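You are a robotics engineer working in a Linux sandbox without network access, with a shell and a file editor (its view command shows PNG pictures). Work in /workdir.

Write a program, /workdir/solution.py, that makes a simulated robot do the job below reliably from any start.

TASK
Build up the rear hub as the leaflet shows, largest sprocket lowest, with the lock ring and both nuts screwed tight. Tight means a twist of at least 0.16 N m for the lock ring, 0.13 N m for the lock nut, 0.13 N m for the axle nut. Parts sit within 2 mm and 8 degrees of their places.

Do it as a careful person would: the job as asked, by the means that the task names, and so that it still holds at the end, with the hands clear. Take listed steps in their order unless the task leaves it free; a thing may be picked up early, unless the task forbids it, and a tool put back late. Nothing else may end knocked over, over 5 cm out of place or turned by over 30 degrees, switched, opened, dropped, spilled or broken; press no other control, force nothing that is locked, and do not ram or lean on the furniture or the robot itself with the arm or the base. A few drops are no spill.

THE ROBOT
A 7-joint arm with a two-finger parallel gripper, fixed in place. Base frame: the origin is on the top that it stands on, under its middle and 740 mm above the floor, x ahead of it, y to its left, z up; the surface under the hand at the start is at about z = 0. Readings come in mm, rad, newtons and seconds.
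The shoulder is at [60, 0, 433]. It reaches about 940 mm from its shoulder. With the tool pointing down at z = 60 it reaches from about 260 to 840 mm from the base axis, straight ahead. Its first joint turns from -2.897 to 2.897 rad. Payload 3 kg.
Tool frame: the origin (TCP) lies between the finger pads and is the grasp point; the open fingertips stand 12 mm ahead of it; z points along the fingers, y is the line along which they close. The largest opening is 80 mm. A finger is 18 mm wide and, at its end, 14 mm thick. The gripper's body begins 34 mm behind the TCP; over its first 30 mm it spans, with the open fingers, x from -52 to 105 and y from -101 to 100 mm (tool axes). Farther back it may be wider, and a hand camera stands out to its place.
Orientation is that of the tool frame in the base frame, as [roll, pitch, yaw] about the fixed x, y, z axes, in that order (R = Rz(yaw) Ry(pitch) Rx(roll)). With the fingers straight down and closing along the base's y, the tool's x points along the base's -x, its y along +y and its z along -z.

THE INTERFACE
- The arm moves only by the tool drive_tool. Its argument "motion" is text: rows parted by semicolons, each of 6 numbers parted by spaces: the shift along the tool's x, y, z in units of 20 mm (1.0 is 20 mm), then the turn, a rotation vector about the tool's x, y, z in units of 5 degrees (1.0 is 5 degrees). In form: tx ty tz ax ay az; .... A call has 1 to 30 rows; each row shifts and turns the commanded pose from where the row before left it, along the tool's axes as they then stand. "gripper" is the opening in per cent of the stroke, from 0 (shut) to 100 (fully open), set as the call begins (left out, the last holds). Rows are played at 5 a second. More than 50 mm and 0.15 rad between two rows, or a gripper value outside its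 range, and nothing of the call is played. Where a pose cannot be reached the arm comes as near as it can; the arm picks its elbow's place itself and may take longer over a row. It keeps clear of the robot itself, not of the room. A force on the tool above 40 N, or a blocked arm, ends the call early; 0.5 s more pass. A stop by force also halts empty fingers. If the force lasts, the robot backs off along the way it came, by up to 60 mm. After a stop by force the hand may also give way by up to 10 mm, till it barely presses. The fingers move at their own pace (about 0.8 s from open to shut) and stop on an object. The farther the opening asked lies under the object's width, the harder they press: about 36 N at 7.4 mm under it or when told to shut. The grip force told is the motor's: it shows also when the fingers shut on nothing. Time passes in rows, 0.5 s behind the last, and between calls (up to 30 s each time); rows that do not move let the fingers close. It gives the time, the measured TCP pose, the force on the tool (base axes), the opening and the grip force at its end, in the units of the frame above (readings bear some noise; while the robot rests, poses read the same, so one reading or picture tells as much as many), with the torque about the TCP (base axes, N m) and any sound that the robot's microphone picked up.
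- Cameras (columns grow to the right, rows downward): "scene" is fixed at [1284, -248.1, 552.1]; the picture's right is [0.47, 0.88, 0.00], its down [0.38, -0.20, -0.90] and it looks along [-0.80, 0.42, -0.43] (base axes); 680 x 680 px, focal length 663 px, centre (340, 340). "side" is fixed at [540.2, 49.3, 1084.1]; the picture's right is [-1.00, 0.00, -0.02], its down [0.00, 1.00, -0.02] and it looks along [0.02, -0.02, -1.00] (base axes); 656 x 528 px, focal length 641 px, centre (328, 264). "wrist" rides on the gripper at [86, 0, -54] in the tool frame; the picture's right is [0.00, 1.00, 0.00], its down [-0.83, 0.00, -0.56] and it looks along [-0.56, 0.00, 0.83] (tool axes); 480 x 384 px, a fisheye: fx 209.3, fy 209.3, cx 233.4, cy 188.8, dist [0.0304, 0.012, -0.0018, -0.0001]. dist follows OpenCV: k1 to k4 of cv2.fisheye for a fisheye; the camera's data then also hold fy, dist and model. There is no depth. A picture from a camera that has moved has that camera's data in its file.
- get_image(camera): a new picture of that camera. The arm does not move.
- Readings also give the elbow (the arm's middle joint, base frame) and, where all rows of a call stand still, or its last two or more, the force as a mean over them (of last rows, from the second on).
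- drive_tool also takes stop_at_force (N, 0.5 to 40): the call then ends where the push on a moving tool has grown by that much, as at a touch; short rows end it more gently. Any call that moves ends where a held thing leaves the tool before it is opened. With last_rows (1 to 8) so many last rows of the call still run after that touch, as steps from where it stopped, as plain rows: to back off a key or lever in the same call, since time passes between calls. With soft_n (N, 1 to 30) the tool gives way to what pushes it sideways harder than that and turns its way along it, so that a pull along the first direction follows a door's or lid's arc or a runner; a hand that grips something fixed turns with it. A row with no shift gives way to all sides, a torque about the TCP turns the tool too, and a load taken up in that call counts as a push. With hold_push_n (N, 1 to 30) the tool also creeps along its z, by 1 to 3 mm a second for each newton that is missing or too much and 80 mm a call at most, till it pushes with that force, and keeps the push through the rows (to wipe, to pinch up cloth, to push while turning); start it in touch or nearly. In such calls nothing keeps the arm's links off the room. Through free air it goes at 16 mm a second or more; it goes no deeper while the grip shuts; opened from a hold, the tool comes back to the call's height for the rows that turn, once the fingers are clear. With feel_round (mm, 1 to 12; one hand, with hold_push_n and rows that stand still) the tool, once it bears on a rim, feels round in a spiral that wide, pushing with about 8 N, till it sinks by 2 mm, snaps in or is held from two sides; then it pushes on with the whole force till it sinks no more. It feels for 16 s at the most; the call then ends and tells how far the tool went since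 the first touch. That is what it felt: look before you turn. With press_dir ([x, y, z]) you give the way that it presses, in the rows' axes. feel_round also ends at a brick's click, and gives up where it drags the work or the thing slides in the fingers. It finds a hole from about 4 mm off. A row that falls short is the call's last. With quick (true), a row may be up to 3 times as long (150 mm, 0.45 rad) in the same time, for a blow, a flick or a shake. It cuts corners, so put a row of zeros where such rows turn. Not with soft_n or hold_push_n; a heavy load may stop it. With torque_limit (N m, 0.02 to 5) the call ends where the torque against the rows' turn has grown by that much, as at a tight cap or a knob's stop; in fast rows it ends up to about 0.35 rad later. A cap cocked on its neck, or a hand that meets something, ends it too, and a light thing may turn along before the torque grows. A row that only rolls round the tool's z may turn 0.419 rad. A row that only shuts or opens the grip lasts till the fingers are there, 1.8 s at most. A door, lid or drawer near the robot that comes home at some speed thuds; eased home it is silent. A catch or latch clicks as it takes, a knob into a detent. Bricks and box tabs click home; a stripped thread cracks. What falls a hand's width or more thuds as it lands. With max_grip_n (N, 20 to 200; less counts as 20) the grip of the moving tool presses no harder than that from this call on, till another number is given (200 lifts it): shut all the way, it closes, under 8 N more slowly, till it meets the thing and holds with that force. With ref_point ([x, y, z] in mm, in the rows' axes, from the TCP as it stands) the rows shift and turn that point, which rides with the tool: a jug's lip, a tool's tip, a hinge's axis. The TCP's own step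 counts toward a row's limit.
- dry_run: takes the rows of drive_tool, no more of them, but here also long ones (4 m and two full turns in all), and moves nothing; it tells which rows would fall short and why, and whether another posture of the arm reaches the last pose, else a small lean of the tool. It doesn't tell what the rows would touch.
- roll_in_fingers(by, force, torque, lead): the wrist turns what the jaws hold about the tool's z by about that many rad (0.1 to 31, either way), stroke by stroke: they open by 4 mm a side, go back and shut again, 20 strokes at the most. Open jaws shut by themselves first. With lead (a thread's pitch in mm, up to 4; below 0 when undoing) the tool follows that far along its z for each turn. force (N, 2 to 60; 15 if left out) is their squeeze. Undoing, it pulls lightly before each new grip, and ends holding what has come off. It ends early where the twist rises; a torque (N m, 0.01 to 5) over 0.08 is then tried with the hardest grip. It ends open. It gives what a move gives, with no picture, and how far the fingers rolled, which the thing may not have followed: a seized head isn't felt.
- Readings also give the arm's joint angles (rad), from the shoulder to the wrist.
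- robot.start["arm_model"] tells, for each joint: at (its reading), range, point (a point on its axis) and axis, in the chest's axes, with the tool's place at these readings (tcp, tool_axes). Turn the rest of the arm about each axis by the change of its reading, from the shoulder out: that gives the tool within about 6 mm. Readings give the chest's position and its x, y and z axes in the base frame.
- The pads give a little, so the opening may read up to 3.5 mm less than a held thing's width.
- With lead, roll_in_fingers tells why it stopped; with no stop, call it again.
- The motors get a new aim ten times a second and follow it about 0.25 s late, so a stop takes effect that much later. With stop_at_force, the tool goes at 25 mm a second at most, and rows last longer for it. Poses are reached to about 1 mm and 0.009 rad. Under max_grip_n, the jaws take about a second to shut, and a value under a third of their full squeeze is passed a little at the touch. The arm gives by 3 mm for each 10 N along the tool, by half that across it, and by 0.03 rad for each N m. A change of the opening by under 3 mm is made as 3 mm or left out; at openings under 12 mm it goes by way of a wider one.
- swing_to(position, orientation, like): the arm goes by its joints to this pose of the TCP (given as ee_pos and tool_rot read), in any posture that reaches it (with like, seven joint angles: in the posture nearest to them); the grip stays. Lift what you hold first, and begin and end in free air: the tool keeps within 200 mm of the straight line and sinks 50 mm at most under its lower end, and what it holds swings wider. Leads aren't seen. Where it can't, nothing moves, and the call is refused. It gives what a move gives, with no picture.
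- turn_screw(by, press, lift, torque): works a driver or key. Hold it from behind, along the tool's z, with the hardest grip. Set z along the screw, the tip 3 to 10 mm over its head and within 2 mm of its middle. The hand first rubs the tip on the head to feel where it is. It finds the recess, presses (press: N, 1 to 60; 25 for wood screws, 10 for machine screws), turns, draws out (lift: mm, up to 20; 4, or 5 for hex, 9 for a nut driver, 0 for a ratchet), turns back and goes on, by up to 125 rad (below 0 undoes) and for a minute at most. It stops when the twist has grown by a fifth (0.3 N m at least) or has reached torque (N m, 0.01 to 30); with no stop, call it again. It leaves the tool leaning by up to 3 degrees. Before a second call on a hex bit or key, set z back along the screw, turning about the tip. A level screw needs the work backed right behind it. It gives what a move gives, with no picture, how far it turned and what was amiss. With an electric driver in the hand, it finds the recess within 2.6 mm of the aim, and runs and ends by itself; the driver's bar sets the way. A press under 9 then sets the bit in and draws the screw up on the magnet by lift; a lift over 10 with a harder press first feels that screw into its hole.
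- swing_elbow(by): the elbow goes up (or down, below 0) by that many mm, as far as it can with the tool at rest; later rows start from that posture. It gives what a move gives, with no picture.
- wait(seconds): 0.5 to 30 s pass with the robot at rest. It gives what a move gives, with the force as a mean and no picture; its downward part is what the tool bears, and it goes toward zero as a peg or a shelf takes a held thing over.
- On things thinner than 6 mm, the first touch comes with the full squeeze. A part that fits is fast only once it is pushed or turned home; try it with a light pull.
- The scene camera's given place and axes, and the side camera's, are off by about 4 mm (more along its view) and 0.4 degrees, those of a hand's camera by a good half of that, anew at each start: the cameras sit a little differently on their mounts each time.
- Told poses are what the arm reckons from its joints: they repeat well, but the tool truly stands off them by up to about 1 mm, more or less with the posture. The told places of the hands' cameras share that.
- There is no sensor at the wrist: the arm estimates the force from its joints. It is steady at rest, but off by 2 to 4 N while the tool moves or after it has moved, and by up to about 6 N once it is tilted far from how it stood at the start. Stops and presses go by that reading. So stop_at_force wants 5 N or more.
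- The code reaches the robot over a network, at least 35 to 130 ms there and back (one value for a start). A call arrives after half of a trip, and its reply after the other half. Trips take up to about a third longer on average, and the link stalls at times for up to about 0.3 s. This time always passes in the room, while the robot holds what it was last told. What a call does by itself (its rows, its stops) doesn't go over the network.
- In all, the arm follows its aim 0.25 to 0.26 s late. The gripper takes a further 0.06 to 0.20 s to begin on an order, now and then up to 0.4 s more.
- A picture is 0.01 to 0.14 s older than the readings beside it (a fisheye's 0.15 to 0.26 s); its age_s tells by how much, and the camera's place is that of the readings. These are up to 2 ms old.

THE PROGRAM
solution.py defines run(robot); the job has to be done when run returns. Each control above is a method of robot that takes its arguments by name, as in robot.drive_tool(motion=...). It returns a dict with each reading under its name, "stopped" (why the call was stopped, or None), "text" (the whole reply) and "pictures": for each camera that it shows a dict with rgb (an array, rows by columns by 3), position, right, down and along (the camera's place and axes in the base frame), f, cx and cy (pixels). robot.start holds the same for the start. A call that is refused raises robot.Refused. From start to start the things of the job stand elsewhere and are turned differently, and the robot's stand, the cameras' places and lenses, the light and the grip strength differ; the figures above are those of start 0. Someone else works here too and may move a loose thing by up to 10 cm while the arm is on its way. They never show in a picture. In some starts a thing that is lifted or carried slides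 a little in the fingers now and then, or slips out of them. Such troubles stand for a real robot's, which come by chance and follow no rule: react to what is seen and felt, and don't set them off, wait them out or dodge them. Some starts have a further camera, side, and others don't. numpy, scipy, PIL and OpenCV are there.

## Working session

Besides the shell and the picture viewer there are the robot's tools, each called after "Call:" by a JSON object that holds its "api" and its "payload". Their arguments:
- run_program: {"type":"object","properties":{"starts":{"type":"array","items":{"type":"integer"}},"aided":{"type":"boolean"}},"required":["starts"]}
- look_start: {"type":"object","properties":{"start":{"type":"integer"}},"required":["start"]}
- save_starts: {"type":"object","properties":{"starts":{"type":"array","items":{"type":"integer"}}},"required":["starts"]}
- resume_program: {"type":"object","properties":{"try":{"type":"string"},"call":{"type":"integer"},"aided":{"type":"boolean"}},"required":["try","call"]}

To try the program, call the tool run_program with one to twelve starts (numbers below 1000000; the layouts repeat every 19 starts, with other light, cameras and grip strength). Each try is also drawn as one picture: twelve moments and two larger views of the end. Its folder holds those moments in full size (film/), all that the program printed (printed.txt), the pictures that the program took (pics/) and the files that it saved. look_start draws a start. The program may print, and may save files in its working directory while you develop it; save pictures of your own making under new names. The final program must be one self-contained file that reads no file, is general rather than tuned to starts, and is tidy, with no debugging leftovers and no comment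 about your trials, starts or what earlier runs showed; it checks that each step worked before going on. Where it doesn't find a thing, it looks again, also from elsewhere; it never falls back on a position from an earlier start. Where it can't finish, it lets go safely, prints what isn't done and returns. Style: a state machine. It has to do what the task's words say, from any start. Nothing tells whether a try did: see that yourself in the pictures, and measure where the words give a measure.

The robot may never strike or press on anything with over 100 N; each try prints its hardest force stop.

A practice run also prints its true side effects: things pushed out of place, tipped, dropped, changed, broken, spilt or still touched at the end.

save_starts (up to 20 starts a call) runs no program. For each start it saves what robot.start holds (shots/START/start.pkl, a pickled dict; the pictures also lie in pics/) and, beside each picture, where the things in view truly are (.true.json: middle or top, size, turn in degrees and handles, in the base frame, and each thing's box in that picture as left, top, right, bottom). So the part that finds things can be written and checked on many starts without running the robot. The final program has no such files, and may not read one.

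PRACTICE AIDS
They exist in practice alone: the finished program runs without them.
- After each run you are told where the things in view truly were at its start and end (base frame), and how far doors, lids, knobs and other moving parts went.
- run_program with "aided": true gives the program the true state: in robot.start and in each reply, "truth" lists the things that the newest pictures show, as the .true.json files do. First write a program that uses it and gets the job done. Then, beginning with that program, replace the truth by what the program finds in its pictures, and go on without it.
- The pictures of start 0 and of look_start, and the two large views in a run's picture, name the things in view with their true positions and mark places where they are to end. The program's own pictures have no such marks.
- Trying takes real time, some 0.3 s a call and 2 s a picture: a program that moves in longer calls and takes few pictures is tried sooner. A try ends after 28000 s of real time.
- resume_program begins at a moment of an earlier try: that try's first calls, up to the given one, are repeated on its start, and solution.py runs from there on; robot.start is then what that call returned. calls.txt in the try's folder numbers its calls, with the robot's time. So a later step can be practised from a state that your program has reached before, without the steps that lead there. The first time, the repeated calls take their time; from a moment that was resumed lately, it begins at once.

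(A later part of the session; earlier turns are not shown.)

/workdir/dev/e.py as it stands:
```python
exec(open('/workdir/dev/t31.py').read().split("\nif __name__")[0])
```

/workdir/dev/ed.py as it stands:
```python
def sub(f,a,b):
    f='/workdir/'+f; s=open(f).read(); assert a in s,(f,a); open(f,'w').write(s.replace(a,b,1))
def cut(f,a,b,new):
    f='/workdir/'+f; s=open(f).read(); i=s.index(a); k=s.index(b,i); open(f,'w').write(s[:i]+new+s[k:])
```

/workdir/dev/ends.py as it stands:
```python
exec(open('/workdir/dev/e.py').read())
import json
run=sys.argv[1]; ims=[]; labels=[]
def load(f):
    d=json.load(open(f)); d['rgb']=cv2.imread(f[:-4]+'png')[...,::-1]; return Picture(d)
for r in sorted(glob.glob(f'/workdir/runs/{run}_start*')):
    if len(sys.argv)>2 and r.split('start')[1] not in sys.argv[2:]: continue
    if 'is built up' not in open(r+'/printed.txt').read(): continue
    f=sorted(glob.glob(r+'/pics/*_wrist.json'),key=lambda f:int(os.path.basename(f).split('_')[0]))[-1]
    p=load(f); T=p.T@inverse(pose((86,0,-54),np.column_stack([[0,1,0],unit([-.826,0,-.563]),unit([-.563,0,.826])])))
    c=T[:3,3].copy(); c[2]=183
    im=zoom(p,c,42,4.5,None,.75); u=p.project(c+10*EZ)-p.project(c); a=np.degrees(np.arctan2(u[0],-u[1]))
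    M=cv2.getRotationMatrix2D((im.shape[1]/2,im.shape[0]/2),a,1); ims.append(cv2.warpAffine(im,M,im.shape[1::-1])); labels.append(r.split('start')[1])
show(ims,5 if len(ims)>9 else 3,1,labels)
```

Call:
{"api": "run_program", "payload": {"starts": [152,153,154,155,156,157,158,159,160,161]}}

```text
start 152: the program ran to its end; ended at 1500 s after 715 calls; force stops 0; side effects: none; picture: runs/037_start152/film.png
truly, at the start (base frame, mm): spoke guard middle [345.0, 170.0, 71.0], turned 0.0 degrees; twenty-eight tooth sprocket middle [315.0, 120.0, 67.0], turned 0.0 degrees; sprocket spacer middle [630.0, 153.0, 27.0], turned 0.0 degrees; twenty-four tooth sprocket middle [380.0, 73.0, 59.0], turned 0.0 degrees; sprocket spacer middle [705.0, 153.0, 27.0], turned 0.0 degrees; twenty-one tooth sprocket middle [295.0, 33.0, 53.0], turned 0.0 degrees; sprocket spacer middle [780.0, 153.0, 27.0], turned 0.0 degrees; eighteen tooth sprocket middle [390.0, -3.0, 47.0], turned 0.0 degrees; sprocket spacer middle [630.0, 78.0, 27.0], turned 0.0 degrees; sixteen tooth sprocket middle [295.0, -35.0, 43.0], turned 0.0 degrees; sprocket spacer middle [705.0, 78.0, 27.0], turned 0.0 degrees; fourteen tooth sprocket middle [390.0, -70.0, 39.0], turned 0.0 degrees; sprocket spacer middle [780.0, 78.0, 27.0], turned 0.0 degrees; twelve tooth sprocket middle [305.0, -85.0, 35.0], turned 0.0 degrees; dust seal middle [678.0, -110.0, 11.0], turned -9.0 degrees; axle sleeve middle [723.0, -114.0, 10.0], turned 45.0 degrees
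truly, at the end (base frame, mm): spoke guard middle [520.0, 75.0, 128.0], turned 40.0 degrees; twenty-eight tooth sprocket middle [520.0, 75.0, 130.0], turned 80.0 degrees; sprocket spacer middle [520.0, 74.0, 132.0], turned 0.0 degrees; twenty-four tooth sprocket middle [520.0, 75.0, 135.0], turned 79.0 degrees; sprocket spacer middle [520.0, 75.0, 137.0], turned 2.0 degrees; twenty-one tooth sprocket middle [519.0, 74.0, 140.0], turned 80.0 degrees; sprocket spacer middle [520.0, 74.0, 142.0], turned 0.0 degrees; eighteen tooth sprocket middle [520.0, 74.0, 145.0], turned 39.0 degrees; sprocket spacer middle [520.0, 75.0, 147.0], turned 0.0 degrees; sixteen tooth sprocket middle [520.0, 74.0, 149.0], turned 160.0 degrees; sprocket spacer middle [520.0, 75.0, 152.0], turned 0.0 degrees; fourteen tooth sprocket middle [520.0, 74.0, 154.0], turned 40.0 degrees; sprocket spacer middle [520.0, 75.0, 157.0], turned 0.0 degrees; twelve tooth sprocket middle [520.0, 75.0, 159.0], turned 39.0 degrees; dust seal middle [520.0, 75.0, 173.0], turned 106.0 degrees; axle sleeve middle [520.0, 74.0, 182.0], turned 149.0 degrees
The hub is built up. Twists felt: lock ring 0.30 N m, lock nut 0.27 N m, axle nut 0.27 N m.

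start 153: the program ran to its end; ended at 1448 s after 666 calls; force stops 0; side effects: none; picture: runs/037_start153/film.png
truly, at the start (base frame, mm): spoke guard middle [345.0, 170.0, 71.0], turned 0.0 degrees; twenty-eight tooth sprocket middle [315.0, 120.0, 67.0], turned 0.0 degrees; sprocket spacer middle [630.0, 153.0, 27.0], turned 0.0 degrees; twenty-four tooth sprocket middle [380.0, 73.0, 59.0], turned 0.0 degrees; sprocket spacer middle [705.0, 153.0, 27.0], turned 0.0 degrees; twenty-one tooth sprocket middle [295.0, 33.0, 53.0], turned 0.0 degrees; sprocket spacer middle [780.0, 153.0, 27.0], turned 0.0 degrees; eighteen tooth sprocket middle [390.0, -3.0, 47.0], turned 0.0 degrees; sprocket spacer middle [630.0, 78.0, 27.0], turned 0.0 degrees; sixteen tooth sprocket middle [295.0, -35.0, 43.0], turned 0.0 degrees; sprocket spacer middle [705.0, 78.0, 27.0], turned 0.0 degrees; fourteen tooth sprocket middle [390.0, -70.0, 39.0], turned 0.0 degrees; sprocket spacer middle [780.0, 78.0, 27.0], turned 0.0 degrees; twelve tooth sprocket middle [305.0, -85.0, 35.0], turned 0.0 degrees; dust seal middle [688.0, 15.0, 13.0], turned -174.0 degrees; axle sleeve middle [775.0, 0.0, 15.0], turned 0.0 degrees
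truly, at the end (base frame, mm): spoke guard middle [520.0, 75.0, 128.0], turned 39.0 degrees; twenty-eight tooth sprocket middle [520.0, 75.0, 130.0], turned 39.0 degrees; sprocket spacer middle [520.0, 75.0, 132.0], turned 0.0 degrees; twenty-four tooth sprocket middle [520.0, 75.0, 135.0], turned 79.0 degrees; sprocket spacer middle [520.0, 75.0, 137.0], turned 0.0 degrees; twenty-one tooth sprocket middle [520.0, 75.0, 140.0], turned 80.0 degrees; sprocket spacer middle [520.0, 75.0, 142.0], turned 0.0 degrees; eighteen tooth sprocket middle [520.0, 75.0, 145.0], turned 39.0 degrees; sprocket spacer middle [520.0, 75.0, 147.0], turned -1.0 degrees; sixteen tooth sprocket middle [520.0, 75.0, 150.0], turned 39.0 degrees; sprocket spacer middle [520.0, 75.0, 152.0], turned 0.0 degrees; fourteen tooth sprocket middle [520.0, 75.0, 154.0], turned 39.0 degrees; sprocket spacer middle [520.0, 75.0, 157.0], turned -1.0 degrees; twelve tooth sprocket middle [520.0, 75.0, 159.0], turned 39.0 degrees; dust seal middle [520.0, 75.0, 173.0], turned -84.0 degrees; axle sleeve middle [520.0, 74.0, 182.0], turned -88.0 degrees
The hub is built up. Twists felt: lock ring 0.30 N m, lock nut 0.18 N m, axle nut 0.27 N m.

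start 154: the program ran to its end; ended at 1520 s after 688 calls; force stops 0; side effects: none; picture: runs/037_start154/film.png
truly, at the start (base frame, mm): spoke guard middle [345.0, 170.0, 71.0], turned 0.0 degrees; twenty-eight tooth sprocket middle [315.0, 120.0, 67.0], turned 0.0 degrees; sprocket spacer middle [630.0, 153.0, 27.0], turned 0.0 degrees; twenty-four tooth sprocket middle [380.0, 73.0, 59.0], turned 0.0 degrees; sprocket spacer middle [705.0, 153.0, 27.0], turned 0.0 degrees; twenty-one tooth sprocket middle [295.0, 33.0, 53.0], turned 0.0 degrees; sprocket spacer middle [780.0, 153.0, 27.0], turned 0.0 degrees; eighteen tooth sprocket middle [390.0, -3.0, 47.0], turned 0.0 degrees; sprocket spacer middle [630.0, 78.0, 27.0], turned 0.0 degrees; sixteen tooth sprocket middle [295.0, -35.0, 43.0], turned 0.0 degrees; sprocket spacer middle [705.0, 78.0, 27.0], turned 0.0 degrees; fourteen tooth sprocket middle [390.0, -70.0, 39.0], turned 0.0 degrees; sprocket spacer middle [780.0, 78.0, 27.0], turned 0.0 degrees; twelve tooth sprocket middle [305.0, -85.0, 35.0], turned 0.0 degrees; dust seal middle [750.0, -115.0, 9.0], turned 169.0 degrees; axle sleeve middle [748.0, 95.0, 15.0], turned -16.0 degrees
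truly, at the end (base frame, mm): spoke guard middle [520.0, 75.0, 128.0], turned 60.0 degrees; twenty-eight tooth sprocket middle [520.0, 75.0, 130.0], turned 80.0 degrees; sprocket spacer middle [520.0, 74.0, 132.0], turned 0.0 degrees; twenty-four tooth sprocket middle [520.0, 75.0, 135.0], turned 80.0 degrees; sprocket spacer middle [520.0, 75.0, 137.0], turned 0.0 degrees; twenty-one tooth sprocket middle [520.0, 75.0, 140.0], turned 80.0 degrees; sprocket spacer middle [520.0, 75.0, 142.0], turned 0.0 degrees; eighteen tooth sprocket middle [520.0, 75.0, 145.0], turned 40.0 degrees; sprocket spacer middle [520.0, 75.0, 147.0], turned 0.0 degrees; sixteen tooth sprocket middle [520.0, 75.0, 149.0], turned 0.0 degrees; sprocket spacer middle [520.0, 75.0, 152.0], turned 0.0 degrees; fourteen tooth sprocket middle [520.0, 75.0, 154.0], turned 40.0 degrees; sprocket spacer middle [520.0, 75.0, 157.0], turned 0.0 degrees; twelve tooth sprocket middle [520.0, 74.0, 159.0], turned 40.0 degrees; dust seal middle [520.0, 74.0, 173.0], turned -105.0 degrees; axle sleeve middle [520.0, 75.0, 182.0], turned 72.0 degrees
The hub is built up. Twists felt: lock ring 0.30 N m, lock nut 0.18 N m, axle nut 0.27 N m.

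start 155: the program ran to its end; ended at 1782 s after 831 calls; force stops 0; side effects: none; picture: runs/037_start155/film.png
truly, at the start (base frame, mm): spoke guard middle [345.0, 170.0, 71.0], turned 0.0 degrees; twenty-eight tooth sprocket middle [315.0, 120.0, 67.0], turned 0.0 degrees; sprocket spacer middle [630.0, 153.0, 27.0], turned 0.0 degrees; twenty-four tooth sprocket middle [380.0, 73.0, 59.0], turned 0.0 degrees; sprocket spacer middle [705.0, 153.0, 27.0], turned 0.0 degrees; twenty-one tooth sprocket middle [295.0, 33.0, 53.0], turned 0.0 degrees; sprocket spacer middle [780.0, 153.0, 27.0], turned 0.0 degrees; eighteen tooth sprocket middle [390.0, -3.0, 47.0], turned 0.0 degrees; sprocket spacer middle [630.0, 78.0, 27.0], turned 0.0 degrees; sixteen tooth sprocket middle [295.0, -35.0, 43.0], turned 0.0 degrees; sprocket spacer middle [705.0, 78.0, 27.0], turned 0.0 degrees; fourteen tooth sprocket middle [390.0, -70.0, 39.0], turned 0.0 degrees; sprocket spacer middle [780.0, 78.0, 27.0], turned 0.0 degrees; twelve tooth sprocket middle [305.0, -85.0, 35.0], turned 0.0 degrees; dust seal middle [674.0, -119.0, 4.0], turned -174.0 degrees; axle sleeve middle [527.0, -88.0, 15.0], turned -154.0 degrees
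truly, at the end (base frame, mm): spoke guard middle [520.0, 75.0, 128.0], turned 40.0 degrees; twenty-eight tooth sprocket middle [520.0, 75.0, 130.0], turned 80.0 degrees; sprocket spacer middle [520.0, 75.0, 132.0], turned 0.0 degrees; twenty-four tooth sprocket middle [520.0, 75.0, 135.0], turned 40.0 degrees; sprocket spacer middle [520.0, 75.0, 137.0], turned 1.0 degrees; twenty-one tooth sprocket middle [520.0, 75.0, 140.0], turned 80.0 degrees; sprocket spacer middle [520.0, 75.0, 142.0], turned -1.0 degrees; eighteen tooth sprocket middle [520.0, 75.0, 145.0], turned 39.0 degrees; sprocket spacer middle [520.0, 75.0, 147.0], turned 0.0 degrees; sixteen tooth sprocket middle [520.0, 75.0, 149.0], turned 160.0 degrees; sprocket spacer middle [520.0, 75.0, 152.0], turned 0.0 degrees; fourteen tooth sprocket middle [520.0, 75.0, 154.0], turned 40.0 degrees; sprocket spacer middle [520.0, 75.0, 157.0], turned 0.0 degrees; twelve tooth sprocket middle [520.0, 75.0, 159.0], turned -81.0 degrees; dust seal middle [520.0, 75.0, 173.0], turned -82.0 degrees; axle sleeve middle [520.0, 75.0, 182.0], turned -64.0 degrees
Setback with the 12 tooth sprocket: the arm was stopped: the held thing left the tool.
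Setback with the 12 tooth sprocket: the arm was stopped: the held thing left the tool.
The hub is built up. Twists felt: lock ring 0.30 N m, lock nut 0.27 N m, axle nut 0.18 N m.

start 156: the program ran to its end; ended at 1492 s after 694 calls; force stops 0; side effects: none; picture: runs/037_start156/film.png
truly, at the start (base frame, mm): spoke guard middle [379.0, -619.0, 71.0], turned 135.0 degrees; twenty-eight tooth sprocket middle [435.0, -604.0, 67.0], turned 135.0 degrees; sprocket spacer middle [189.0, -405.0, 27.0], turned 135.0 degrees; twenty-four tooth sprocket middle [422.0, -525.0, 59.0], turned 135.0 degrees; sprocket spacer middle [136.0, -352.0, 27.0], turned 135.0 degrees; twenty-one tooth sprocket middle [511.0, -557.0, 53.0], turned 135.0 degrees; sprocket spacer middle [83.0, -299.0, 27.0], turned 135.0 degrees; eighteen tooth sprocket middle [469.0, -464.0, 47.0], turned 135.0 degrees; sprocket spacer middle [242.0, -352.0, 27.0], turned 135.0 degrees; sixteen tooth sprocket middle [559.0, -509.0, 43.0], turned 135.0 degrees; sprocket spacer middle [189.0, -299.0, 27.0], turned 135.0 degrees; fourteen tooth sprocket middle [516.0, -417.0, 39.0], turned 135.0 degrees; sprocket spacer middle [136.0, -246.0, 27.0], turned 135.0 degrees; twelve tooth sprocket middle [587.0, -466.0, 35.0], turned 135.0 degrees; dust seal middle [432.0, -279.0, 12.0], turned -26.0 degrees; axle sleeve middle [39.0, -293.0, 15.0], turned -175.0 degrees
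truly, at the end (base frame, mm): spoke guard middle [321.0, -428.0, 128.0], turned -65.0 degrees; twenty-eight tooth sprocket middle [321.0, -428.0, 130.0], turned -66.0 degrees; sprocket spacer middle [321.0, -428.0, 132.0], turned 134.0 degrees; twenty-four tooth sprocket middle [322.0, -428.0, 135.0], turned -65.0 degrees; sprocket spacer middle [321.0, -428.0, 137.0], turned 134.0 degrees; twenty-one tooth sprocket middle [322.0, -428.0, 140.0], turned -66.0 degrees; sprocket spacer middle [321.0, -428.0, 142.0], turned 134.0 degrees; eighteen tooth sprocket middle [322.0, -428.0, 145.0], turned 175.0 degrees; sprocket spacer middle [321.0, -428.0, 147.0], turned 135.0 degrees; sixteen tooth sprocket middle [322.0, -428.0, 150.0], turned -105.0 degrees; sprocket spacer middle [321.0, -428.0, 152.0], turned 134.0 degrees; fourteen tooth sprocket middle [321.0, -428.0, 154.0], turned 174.0 degrees; sprocket spacer middle [321.0, -428.0, 157.0], turned 134.0 degrees; twelve tooth sprocket middle [321.0, -428.0, 159.0], turned 174.0 degrees; dust seal middle [321.0, -428.0, 173.0], turned 124.0 degrees; axle sleeve middle [322.0, -428.0, 182.0], turned -74.0 degrees
The hub is built up. Twists felt: lock ring 0.30 N m, lock nut 0.27 N m, axle nut 0.27 N m.

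start 157: the program ran to its end; ended at 1581 s after 810 calls; force stops 0; side effects: none; picture: runs/037_start157/film.png
truly, at the start (base frame, mm): spoke guard middle [343.0, -654.0, 71.0], turned 135.0 degrees; twenty-eight tooth sprocket middle [400.0, -640.0, 67.0], turned 135.0 degrees; sprocket spacer middle [154.0, -440.0, 27.0], turned 135.0 degrees; twenty-four tooth sprocket middle [387.0, -561.0, 59.0], turned 135.0 degrees; sprocket spacer middle [101.0, -387.0, 27.0], turned 135.0 degrees; twenty-one tooth sprocket middle [475.0, -592.0, 53.0], turned 135.0 degrees; sprocket spacer middle [48.0, -334.0, 27.0], turned 135.0 degrees; eighteen tooth sprocket middle [434.0, -500.0, 47.0], turned 135.0 degrees; sprocket spacer middle [207.0, -387.0, 27.0], turned 135.0 degrees; sixteen tooth sprocket middle [523.0, -544.0, 43.0], turned 135.0 degrees; sprocket spacer middle [154.0, -334.0, 27.0], turned 135.0 degrees; fourteen tooth sprocket middle [481.0, -452.0, 39.0], turned 135.0 degrees; sprocket spacer middle [101.0, -281.0, 27.0], turned 135.0 degrees; twelve tooth sprocket middle [552.0, -502.0, 35.0], turned 135.0 degrees; dust seal middle [209.0, -279.0, 13.0], turned 135.0 degrees; axle sleeve middle [429.0, -336.0, 6.0], turned -129.0 degrees
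truly, at the end (base frame, mm): spoke guard middle [286.0, -463.0, 128.0], turned -66.0 degrees; twenty-eight tooth sprocket middle [286.0, -463.0, 130.0], turned -67.0 degrees; sprocket spacer middle [286.0, -463.0, 132.0], turned 113.0 degrees; twenty-four tooth sprocket middle [287.0, -463.0, 135.0], turned -66.0 degrees; sprocket spacer middle [286.0, -463.0, 137.0], turned 133.0 degrees; twenty-one tooth sprocket middle [286.0, -463.0, 140.0], turned -67.0 degrees; sprocket spacer middle [286.0, -463.0, 142.0], turned 134.0 degrees; eighteen tooth sprocket middle [287.0, -463.0, 145.0], turned 173.0 degrees; sprocket spacer middle [287.0, -463.0, 147.0], turned 133.0 degrees; sixteen tooth sprocket middle [287.0, -463.0, 150.0], turned 133.0 degrees; sprocket spacer middle [287.0, -463.0, 152.0], turned 133.0 degrees; fourteen tooth sprocket middle [286.0, -463.0, 154.0], turned 173.0 degrees; sprocket spacer middle [286.0, -463.0, 157.0], turned 134.0 degrees; twelve tooth sprocket middle [286.0, -463.0, 159.0], turned 174.0 degrees; dust seal middle [286.0, -464.0, 173.0], turned 59.0 degrees; axle sleeve middle [286.0, -463.0, 182.0], turned 157.0 degrees
Setback with the lock nut: the lock nut does not go home.
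Setback with the lock nut: the lock nut does not go home.
Setback with the lock nut: the lock nut does not go home.
Setback with the lock nut: the lock nut does not go home.
Setback with the lock nut: the lock nut does not go home.
Setback with the lock nut: the lock nut does not go home.
Setback with the lock nut: the lock nut does not go home.
Setback with the lock nut: the lock nut does not go home.
Setback with the lock nut: the lock nut does not go home.
Setback with the lock nut: the lock nut does not go home.
Setback with the lock nut: the lock nut does not go home.
Not fitted: lock nut, washer, axle nut.

start 158: the program ran to its end; ended at 1733 s after 796 calls; force stops 1, the hardest at 40 N; side effects: none; picture: runs/037_start158/film.png
truly, at the start (base frame, mm): spoke guard middle [655.0, -220.0, 71.0], turned -180.0 degrees; twenty-eight tooth sprocket middle [685.0, -170.0, 67.0], turned -180.0 degrees; sprocket spacer middle [370.0, -203.0, 27.0], turned -180.0 degrees; twenty-four tooth sprocket middle [620.0, -123.0, 59.0], turned -180.0 degrees; sprocket spacer middle [295.0, -203.0, 27.0], turned -180.0 degrees; twenty-one tooth sprocket middle [705.0, -83.0, 53.0], turned -180.0 degrees; sprocket spacer middle [220.0, -203.0, 27.0], turned -180.0 degrees; eighteen tooth sprocket middle [610.0, -47.0, 47.0], turned -180.0 degrees; sprocket spacer middle [370.0, -128.0, 27.0], turned -180.0 degrees; sixteen tooth sprocket middle [705.0, -15.0, 43.0], turned 180.0 degrees; sprocket spacer middle [295.0, -128.0, 27.0], turned -180.0 degrees; fourteen tooth sprocket middle [610.0, 20.0, 39.0], turned -180.0 degrees; sprocket spacer middle [220.0, -128.0, 27.0], turned -180.0 degrees; twelve tooth sprocket middle [695.0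, 35.0, 35.0], turned -180.0 degrees; dust seal middle [403.0, 42.0, 13.0], turned 92.0 degrees; axle sleeve middle [168.0, -230.0, 8.0], turned -92.0 degrees
truly, at the end (base frame, mm): spoke guard middle [480.0, -125.0, 128.0], turned -19.0 degrees; twenty-eight tooth sprocket middle [480.0, -125.0, 130.0], turned -19.0 degrees; sprocket spacer middle [479.0, -125.0, 132.0], turned 179.0 degrees; twenty-four tooth sprocket middle [480.0, -125.0, 135.0], turned -21.0 degrees; sprocket spacer middle [480.0, -126.0, 137.0], turned 179.0 degrees; twenty-one tooth sprocket middle [480.0, -125.0, 140.0], turned -20.0 degrees; sprocket spacer middle [480.0, -125.0, 142.0], turned 180.0 degrees; eighteen tooth sprocket middle [480.0, -125.0, 145.0], turned -140.0 degrees; sprocket spacer middle [480.0, -125.0, 147.0], turned 180.0 degrees; sixteen tooth sprocket middle [480.0, -125.0, 150.0], turned 180.0 degrees; sprocket spacer middle [480.0, -125.0, 152.0], turned 180.0 degrees; fourteen tooth sprocket middle [480.0, -125.0, 154.0], turned -140.0 degrees; sprocket spacer middle [480.0, -125.0, 157.0], turned 180.0 degrees; twelve tooth sprocket middle [480.0, -125.0, 159.0], turned -100.0 degrees; dust seal middle [480.0, -125.0, 173.0], turned -1.0 degrees; axle sleeve middle [480.0, -125.0, 182.0], turned -37.0 degrees
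Setback with the 12 tooth sprocket: the arm was stopped: stopped in row 6: the held thing left the tool.
The hub is built up. Twists felt: lock ring 0.30 N m, lock nut 0.27 N m, axle nut 0.27 N m.

start 159: the program ran to its end; ended at 1547 s after 724 calls; force stops 0; side effects: none; picture: runs/037_start159/film.png
truly, at the start (base frame, mm): spoke guard middle [378.0, -619.0, 71.0], turned 135.0 degrees; twenty-eight tooth sprocket middle [435.0, -605.0, 67.0], turned 135.0 degrees; sprocket spacer middle [189.0, -405.0, 27.0], turned 135.0 degrees; twenty-four tooth sprocket middle [422.0, -525.0, 59.0], turned 135.0 degrees; sprocket spacer middle [136.0, -352.0, 27.0], turned 135.0 degrees; twenty-one tooth sprocket middle [511.0, -557.0, 53.0], turned 135.0 degrees; sprocket spacer middle [83.0, -299.0, 27.0], turned 135.0 degrees; eighteen tooth sprocket middle [469.0, -465.0, 47.0], turned 135.0 degrees; sprocket spacer middle [242.0, -352.0, 27.0], turned 135.0 degrees; sixteen tooth sprocket middle [559.0, -509.0, 43.0], turned 135.0 degrees; sprocket spacer middle [189.0, -299.0, 27.0], turned 135.0 degrees; fourteen tooth sprocket middle [516.0, -417.0, 39.0], turned 135.0 degrees; sprocket spacer middle [136.0, -246.0, 27.0], turned 135.0 degrees; twelve tooth sprocket middle [587.0, -467.0, 35.0], turned 135.0 degrees; dust seal middle [70.0, -213.0, 4.0], turned -148.0 degrees; axle sleeve middle [476.0, -363.0, 15.0], turned 23.0 degrees
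truly, at the end (base frame, mm): spoke guard middle [321.0, -427.0, 128.0], turned -64.0 degrees; twenty-eight tooth sprocket middle [321.0, -427.0, 130.0], turned -65.0 degrees; sprocket spacer middle [321.0, -427.0, 132.0], turned 134.0 degrees; twenty-four tooth sprocket middle [321.0, -427.0, 135.0], turned -65.0 degrees; sprocket spacer middle [322.0, -427.0, 137.0], turned 133.0 degrees; twenty-one tooth sprocket middle [321.0, -427.0, 140.0], turned -66.0 degrees; sprocket spacer middle [321.0, -428.0, 142.0], turned 134.0 degrees; eighteen tooth sprocket middle [321.0, -427.0, 145.0], turned 175.0 degrees; sprocket spacer middle [321.0, -427.0, 147.0], turned 135.0 degrees; sixteen tooth sprocket middle [321.0, -427.0, 149.0], turned 135.0 degrees; sprocket spacer middle [321.0, -428.0, 152.0], turned 138.0 degrees; fourteen tooth sprocket middle [321.0, -427.0, 154.0], turned 176.0 degrees; sprocket spacer middle [321.0, -427.0, 157.0], turned 135.0 degrees; twelve tooth sprocket middle [321.0, -427.0, 159.0], turned 175.0 degrees; dust seal middle [321.0, -427.0, 173.0], turned 106.0 degrees; axle sleeve middle [322.0, -427.0, 182.0], turned 98.0 degrees
The hub is built up. Twists felt: lock ring 0.30 N m, lock nut 0.27 N m, axle nut 0.27 N m.

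start 160: the program ran to its end; ended at 1695 s after 802 calls; force stops 0; side effects: none; picture: runs/037_start160/film.png
truly, at the start (base frame, mm): spoke guard middle [414.0, -583.0, 71.0], turned 135.0 degrees; twenty-eight tooth sprocket middle [470.0, -569.0, 67.0], turned 135.0 degrees; sprocket spacer middle [224.0, -370.0, 27.0], turned 135.0 degrees; twenty-four tooth sprocket middle [458.0, -490.0, 59.0], turned 135.0 degrees; sprocket spacer middle [171.0, -317.0, 27.0], turned 135.0 degrees; twenty-one tooth sprocket middle [546.0, -522.0, 53.0], turned 135.0 degrees; sprocket spacer middle [118.0, -264.0, 27.0], turned 135.0 degrees; eighteen tooth sprocket middle [504.0, -429.0, 47.0], turned 135.0 degrees; sprocket spacer middle [277.0, -317.0, 27.0], turned 135.0 degrees; sixteen tooth sprocket middle [594.0, -474.0, 43.0], turned 135.0 degrees; sprocket spacer middle [224.0, -264.0, 27.0], turned 135.0 degrees; fourteen tooth sprocket middle [552.0, -382.0, 39.0], turned 135.0 degrees; sprocket spacer middle [171.0, -211.0, 27.0], turned 135.0 degrees; twelve tooth sprocket middle [622.0, -431.0, 35.0], turned 135.0 degrees; dust seal middle [406.0, -181.0, 11.0], turned -130.0 degrees; axle sleeve middle [451.0, -223.0, 9.0], turned 134.0 degrees
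truly, at the end (base frame, mm): spoke guard middle [356.0, -393.0, 128.0], turned -5.0 degrees; twenty-eight tooth sprocket middle [357.0, -393.0, 130.0], turned -66.0 degrees; sprocket spacer middle [357.0, -393.0, 132.0], turned 133.0 degrees; twenty-four tooth sprocket middle [357.0, -393.0, 135.0], turned -66.0 degrees; sprocket spacer middle [357.0, -393.0, 137.0], turned 133.0 degrees; twenty-one tooth sprocket middle [357.0, -392.0, 140.0], turned -65.0 degrees; sprocket spacer middle [357.0, -392.0, 142.0], turned 135.0 degrees; eighteen tooth sprocket middle [357.0, -393.0, 145.0], turned 174.0 degrees; sprocket spacer middle [357.0, -393.0, 147.0], turned 133.0 degrees; sixteen tooth sprocket middle [357.0, -393.0, 149.0], turned 134.0 degrees; sprocket spacer middle [357.0, -393.0, 152.0], turned 134.0 degrees; fourteen tooth sprocket middle [357.0, -393.0, 154.0], turned 174.0 degrees; sprocket spacer middle [357.0, -393.0, 157.0], turned 133.0 degrees; twelve tooth sprocket middle [357.0, -393.0, 159.0], turned 174.0 degrees; dust seal middle [357.0, -393.0, 173.0], turned 80.0 degrees; axle sleeve middle [356.0, -392.0, 182.0], turned -29.0 degrees
The hub is built up. Twists felt: lock ring 0.30 N m, lock nut 0.27 N m, axle nut 0.27 N m.

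start 161: the program ran to its end; ended at 1515 s after 684 calls; force stops 0; side effects: none; picture: runs/037_start161/film.png
truly, at the start (base frame, mm): spoke guard middle [345.0, 170.0, 71.0], turned 0.0 degrees; twenty-eight tooth sprocket middle [315.0, 120.0, 67.0], turned 0.0 degrees; sprocket spacer middle [630.0, 153.0, 27.0], turned 0.0 degrees; twenty-four tooth sprocket middle [380.0, 73.0, 59.0], turned 0.0 degrees; sprocket spacer middle [705.0, 153.0, 27.0], turned 0.0 degrees; twenty-one tooth sprocket middle [295.0, 33.0, 53.0], turned 0.0 degrees; sprocket spacer middle [780.0, 153.0, 27.0], turned 0.0 degrees; eighteen tooth sprocket middle [390.0, -3.0, 47.0], turned 0.0 degrees; sprocket spacer middle [630.0, 78.0, 27.0], turned 0.0 degrees; sixteen tooth sprocket middle [295.0, -35.0, 43.0], turned 0.0 degrees; sprocket spacer middle [705.0, 78.0, 27.0], turned 0.0 degrees; fourteen tooth sprocket middle [390.0, -70.0, 39.0], turned 0.0 degrees; sprocket spacer middle [780.0, 78.0, 27.0], turned 0.0 degrees; twelve tooth sprocket middle [305.0, -85.0, 35.0], turned 0.0 degrees; dust seal middle [550.0, -112.0, 10.0], turned -27.0 degrees; axle sleeve middle [798.0, -103.0, 15.0], turned 88.0 degrees
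truly, at the end (base frame, mm): spoke guard middle [520.0, 74.0, 128.0], turned 40.0 degrees; twenty-eight tooth sprocket middle [520.0, 74.0, 130.0], turned 39.0 degrees; sprocket spacer middle [520.0, 74.0, 132.0], turned 0.0 degrees; twenty-four tooth sprocket middle [520.0, 74.0, 135.0], turned 79.0 degrees; sprocket spacer middle [520.0, 74.0, 137.0], turned -1.0 degrees; twenty-one tooth sprocket middle [520.0, 75.0, 140.0], turned 80.0 degrees; sprocket spacer middle [520.0, 75.0, 142.0], turned -2.0 degrees; eighteen tooth sprocket middle [520.0, 75.0, 145.0], turned 39.0 degrees; sprocket spacer middle [520.0, 75.0, 147.0], turned -1.0 degrees; sixteen tooth sprocket middle [520.0, 75.0, 150.0], turned -1.0 degrees; sprocket spacer middle [520.0, 74.0, 152.0], turned -1.0 degrees; fourteen tooth sprocket middle [520.0, 75.0, 154.0], turned 39.0 degrees; sprocket spacer middle [520.0, 74.0, 157.0], turned -1.0 degrees; twelve tooth sprocket middle [520.0, 74.0, 159.0], turned 39.0 degrees; dust seal middle [520.0, 74.0, 173.0], turned 111.0 degrees; axle sleeve middle [520.0, 74.0, 182.0], turned -91.0 degrees
The hub is built up. Twists felt: lock ring 0.30 N m, lock nut 0.18 N m, axle nut 0.27 N m.
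```

```bash
cd /workdir && python dev/ends.py 037; cat runs/037_start157/printed.txt; tail -130 runs/037_start157/calls.txt | cut -c1-220
```

```text
Setback with the lock nut: the lock nut does not go home.
Setback with the lock nut: the lock nut does not go home.
Setback with the lock nut: the lock nut does not go home.
Setback with the lock nut: the lock nut does not go home.
Setback with the lock nut: the lock nut does not go home.
Setback with the lock nut: the lock nut does not go home.
Setback with the lock nut: the lock nut does not go home.
Setback with the lock nut: the lock nut does not go home.
Setback with the lock nut: the lock nut does not go home.
Setback with the lock nut: the lock nut does not go home.
Setback with the lock nut: the lock nut does not go home.
Not fitted: lock nut, washer, axle nut.
681 1422.2 s drive_tool
682 1423.2 s drive_tool
683 1423.2 s get_image
684 1426.0 s drive_tool
685 1426.9 s drive_tool
686 1428.0 s drive_tool
687 1429.0 s drive_tool
688 1429.9 s drive_tool
689 1430.0 s get_image
690 1437.6 s drive_tool
691 1437.6 s get_image
692 1440.2 s drive_tool
693 1441.0 s drive_tool
694 1442.3 s drive_tool
695 1443.2 s drive_tool
696 1444.4 s drive_tool
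697 1445.3 s drive_tool
698 1445.4 s get_image
699 1447.8 s drive_tool
700 1448.8 s drive_tool
701 1449.8 s drive_tool
702 1451.0 s drive_tool
703 1452.0 s drive_tool
704 1452.0 s get_image
705 1453.9 s drive_tool
706 1454.0 s get_image
707 1456.5 s drive_tool
708 1458.0 s drive_tool
709 1459.0 s drive_tool
710 1460.1 s drive_tool
711 1461.0 s drive_tool
712 1461.1 s get_image
713 1463.3 s drive_tool
714 1464.3 s drive_tool
715 1465.5 s drive_tool
716 1466.7 s drive_tool
717 1467.7 s drive_tool
718 1467.7 s get_image
719 1469.9 s drive_tool
720 1470.0 s get_image
721 1472.2 s drive_tool
722 1473.7 s drive_tool
723 1474.7 s drive_tool
724 1475.8 s drive_tool
725 1476.8 s drive_tool
726 1476.8 s get_image
727 1479.6 s drive_tool
728 1480.5 s drive_tool
729 1481.9 s drive_tool
730 1482.0 s get_image
731 1483.8 s drive_tool
732 1483.8 s get_image
733 1486.3 s drive_tool
734 1487.1 s drive_tool
735 1488.0 s drive_tool
736 1489.0 s drive_tool
737 1490.1 s drive_tool
738 1491.1 s drive_tool
739 1491.1 s get_image
740 1493.7 s drive_tool
741 1494.6 s drive_tool
742 1495.8 s drive_tool
743 1497.0 s drive_tool
744 1498.0 s drive_tool
745 1498.0 s get_image
746 1500.2 s drive_tool
747 1500.2 s get_image
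748 1502.9 s drive_tool
749 1504.3 s drive_tool
750 1505.3 s drive_tool
751 1506.4 s drive_tool
752 1507.4 s drive_tool
753 1507.4 s get_image
754 1509.7 s drive_tool
755 1510.6 s drive_tool
756 1512.0 s drive_tool
757 1512.1 s get_image
758 1518.8 s drive_tool
759 1518.9 s get_image
760 1521.2 s drive_tool
761 1522.2 s drive_tool
762 1523.2 s drive_tool
763 1524.2 s drive_tool
764 1525.3 s drive_tool
765 1526.3 s drive_tool
766 1526.3 s get_image
767 1529.2 s drive_tool
768 1530.1 s drive_tool
769 1531.5 s drive_tool
770 1532.4 s drive_tool
771 1533.4 s drive_tool
772 1533.4 s get_image
773 1535.2 s drive_tool
774 1535.3 s get_image
775 1537.5 s drive_tool
776 1538.4 s drive_tool
777 1539.5 s drive_tool
778 1540.4 s drive_tool
779 1541.6 s drive_tool
780 1542.5 s drive_tool
781 1542.6 s get_image
782 1544.7 s drive_tool
783 1545.6 s drive_tool
784 1547.0 s drive_tool
785 1547.0 s get_image
786 1552.5 s drive_tool
787 1552.5 s get_image
788 1554.8 s drive_tool
789 1555.6 s drive_tool
790 1556.6 s drive_tool
791 1557.6 s drive_tool
792 1558.7 s drive_tool
793 1559.7 s drive_tool
794 1559.7 s get_image
795 1561.8 s drive_tool
796 1562.7 s drive_tool
797 1564.1 s drive_tool
798 1564.1 s get_image
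799 1569.6 s drive_tool
800 1569.7 s get_image
801 1571.9 s drive_tool
802 1572.7 s drive_tool
803 1573.7 s drive_tool
804 1574.6 s drive_tool
805 1575.8 s drive_tool
806 1576.7 s drive_tool
807 1576.8 s get_image
808 1578.8 s drive_tool
809 1579.6 s drive_tool
810 1581.0 s drive_tool
```

View /workdir/v/m.png

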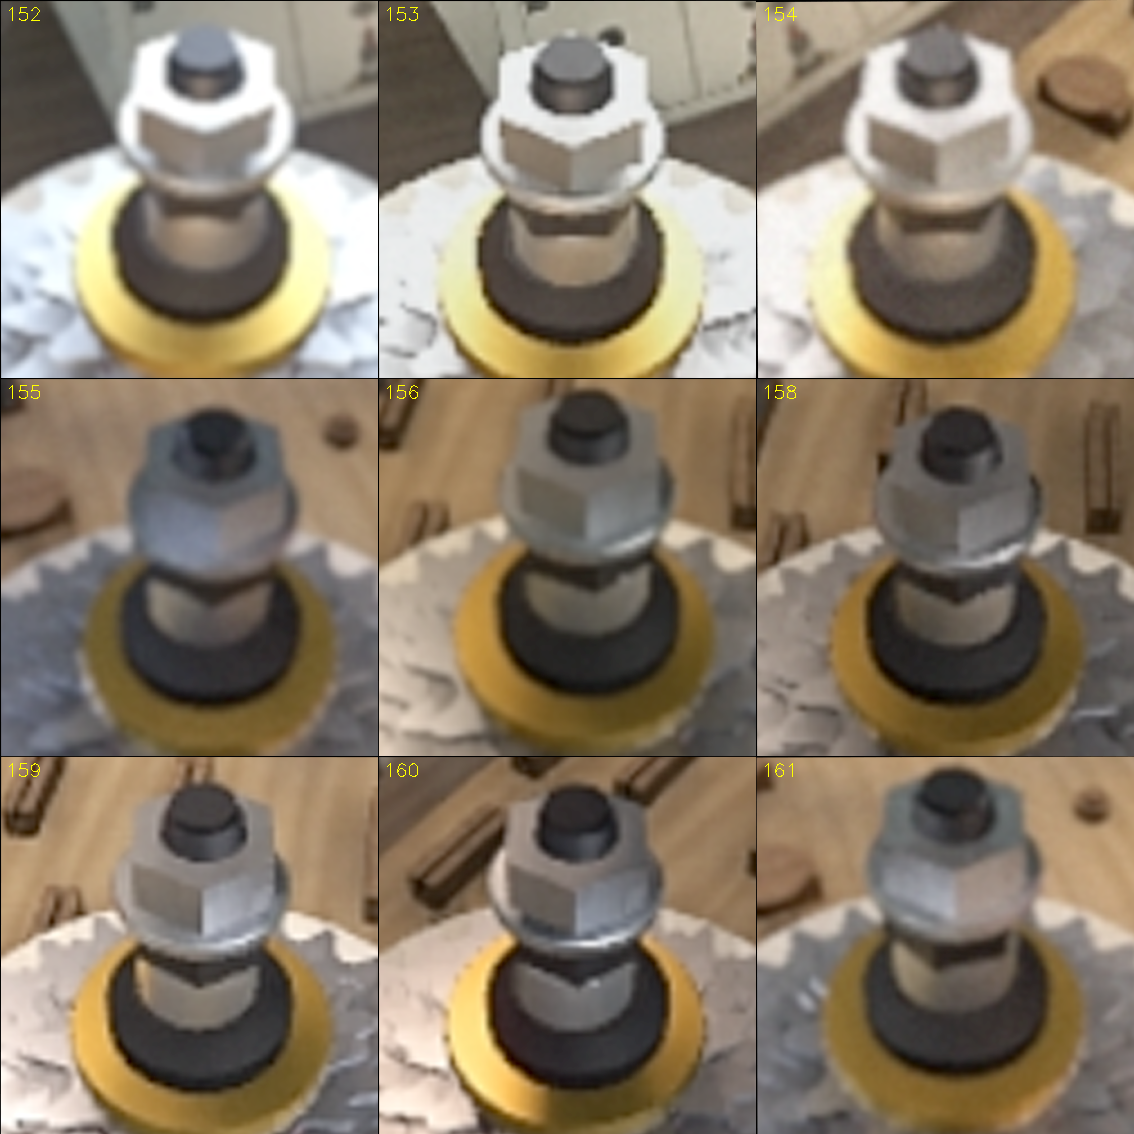

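View /workdir/runs/037_start157/film.png

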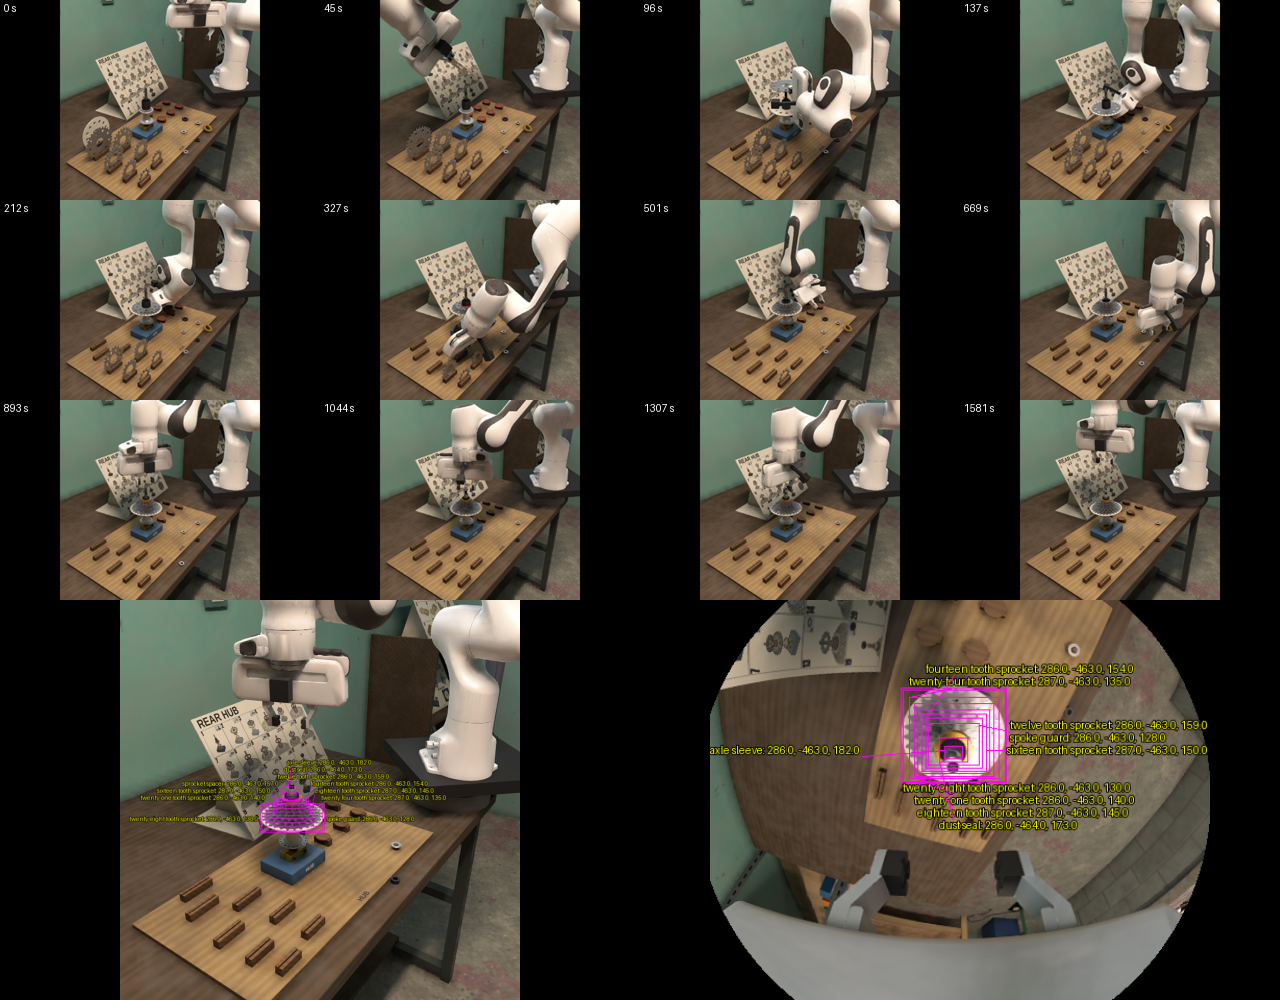

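```bash
cd /workdir && cat dev/e.py | head -80; cat dev/ends.py; ls runs/037_start157/pics | wc -l; ls runs/037_start157/pics | tail -150 | grep png | tr '\n' ' '; grep -v drive_tool runs/037_start157/calls.txt | sed -n 130,260p | tr '\n' ';'
```

```text
exec(open('/workdir/dev/t31.py').read().split("\nif __name__")[0])
exec(open('/workdir/dev/e.py').read())
import json
run=sys.argv[1]; ims=[]; labels=[]
def load(f):
    d=json.load(open(f)); d['rgb']=cv2.imread(f[:-4]+'png')[...,::-1]; return Picture(d)
for r in sorted(glob.glob(f'/workdir/runs/{run}_start*')):
    if len(sys.argv)>2 and r.split('start')[1] not in sys.argv[2:]: continue
    if 'is built up' not in open(r+'/printed.txt').read(): continue
    f=sorted(glob.glob(r+'/pics/*_wrist.json'),key=lambda f:int(os.path.basename(f).split('_')[0]))[-1]
    p=load(f); T=p.T@inverse(pose((86,0,-54),np.column_stack([[0,1,0],unit([-.826,0,-.563]),unit([-.563,0,.826])])))
    c=T[:3,3].copy(); c[2]=183
    im=zoom(p,c,42,4.5,None,.75); u=p.project(c+10*EZ)-p.project(c); a=np.degrees(np.arctan2(u[0],-u[1]))
    M=cv2.getRotationMatrix2D((im.shape[1]/2,im.shape[0]/2),a,1); ims.append(cv2.warpAffine(im,M,im.shape[1::-1])); labels.append(r.split('start')[1])
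show(ims,5 if len(ims)>9 else 3,1,labels)
346
488_wrist.png 490_wrist.png 492_wrist.png 494_wrist.png 501_wrist.png 503_wrist.png 520_wrist.png 522_wrist.png 525_wrist.png 527_wrist.png 538_wrist.png 540_wrist.png 555_wrist.png 562_wrist.png 564_wrist.png 573_wrist.png 575_wrist.png 584_wrist.png 590_wrist.png 592_wrist.png 598_wrist.png 600_wrist.png 606_wrist.png 608_wrist.png 610_wrist.png 616_wrist.png 619_wrist.png 621_wrist.png 623_wrist.png 629_wrist.png 631_wrist.png 634_wrist.png 636_wrist.png 644_wrist.png 646_wrist.png 656_wrist.png 665_wrist.png 667_wrist.png 676_wrist.png 678_wrist.png 685_wrist.png 702_wrist.png 709_wrist.png 723_wrist.png 731_wrist.png 737_wrist.png 739_wrist.png 745_wrist.png 751_wrist.png 753_wrist.png 760_wrist.png 766_wrist.png 768_wrist.png 774_wrist.png 781_wrist.png 783_wrist.png 789_wrist.png 793_wrist.png 795_wrist.png 802_wrist.png 808_wrist.png 810_wrist.png 816_wrist.png 820_wrist.png 822_wrist.png 829_wrist.png 835_wrist.png 837_wrist.png 845_wrist.png 849_wrist.png 851_wrist.png 858_wrist.png 862_wrist.png 864_wrist.png 871_wrist.png 398 548.5 s get_image;400 551.6 s get_image;402 553.7 s get_image;404 555.5 s get_image;406 557.8 s swing_to;407 559.5 s swing_to;408 560.6 s swing_to;410 561.6 s get_image;412 563.7 s get_image;414 565.8 s get_image;416 568.1 s get_image;418 573.3 s swing_to;419 574.7 s swing_to;420 576.1 s swing_to;422 577.1 s get_image;424 579.1 s get_image;428 596.0 s get_image;430 598.0 s get_image;432 611.4 s get_image;434 613.4 s get_image;435 629.2 s swing_to;436 631.0 s swing_to;437 632.2 s swing_to;439 633.2 s get_image;441 634.8 s get_image;443 648.2 s get_image;445 650.2 s get_image;447 671.3 s swing_to;448 673.6 s swing_to;449 675.8 s swing_to;451 676.8 s get_image;453 678.7 s get_image;461 695.6 s swing_to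;462 697.7 s swing_to;469 706.2 s get_image;471 707.4 s get_image;474 712.7 s get_image;476 714.1 s get_image;487 728.7 s get_image;489 731.9 s get_image;495 794.6 s roll_in_fingers;497 832.5 s roll_in_fingers;499 846.9 s roll_in_fingers;502 849.2 s get_image;505 857.0 s swing_to;506 858.7 s swing_to;507 860.1 s swing_to;509 861.1 s get_image;511 862.9 s get_image;520 874.3 s get_image;522 877.5 s get_image;531 890.9 s get_image;533 894.4 s swing_to;534 896.1 s swing_to;536 897.1 s get_image;538 898.7 s get_image;540 907.3 s swing_to;541 909.1 s swing_to;542 911.4 s swing_to;544 912.4 s get_image;546 914.5 s get_image;547 921.9 s swing_to;548 923.6 s swing_to;549 925.8 s swing_to;550 928.0 s swing_to;552 929.0 s get_image;554 930.9 s get_image;556 933.5 s get_image;558 935.8 s swing_to;559 937.5 s swing_to;560 938.7 s swing_to;562 939.7 s get_image;564 941.6 s get_image;566 943.5 s get_image;568 945.5 s get_image;570 950.4 s swing_to;571 952.6 s swing_to;572 954.7 s swing_to;574 955.7 s get_image;576 957.7 s get_image;579 966.3 s get_image;581 968.1 s get_image;586 978.4 s swing_to;587 980.0 s swing_to;589 981.0 s get_image;591 984.2 s get_image;600 1000.5 s get_image;603 1005.5 s swing_to;604 1007.4 s swing_to;605 1009.2 s swing_to;606 1011.0 s swing_to;607 1012.9 s swing_to;609 1013.9 s get_image;611 1015.3 s get_image;616 1024.5 s swing_to;617 1027.0 s swing_to;618 1028.2 s swing_to;620 1029.2 s get_image;622 1032.3 s get_image;629 1041.4 s get_image;632 1105.5 s roll_in_fingers;634 1165.0 s roll_in_fingers;637 1212.1 s roll_in_fingers;639 1225.3 s roll_in_fingers;642 1227.5 s get_image;644 1264.8 s roll_in_fingers;646 1278.3 s roll_in_fingers;649 1280.4 s get_image;651 1307.1 s roll_in_fingers;655 1325.4 s roll_in_fingers;659 1351.5 s roll_in_fingers;662 1353.7 s get_image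;664 1390.9 s roll_in_fingers;666 1404.3 s roll_in_fingers;669 1406.5 s get_image;675 1413.4 s get_image;677 1415.8 s get_image;683 1423.2 s get_image;689 1430.0 s get_image;691 1437.6 s get_image;698 1445.4 s get_image;704 1452.0 s get_image;706 1454.0 s get_image;712 1461.1 s get_image;718 1467.7 s get_image;720 1470.0 s get_image;726 1476.8 s get_image;730 1482.0 s get_image;732 1483.8 s get_image;739 1491.1 s get_image;745 1498.0 s get_image;
```

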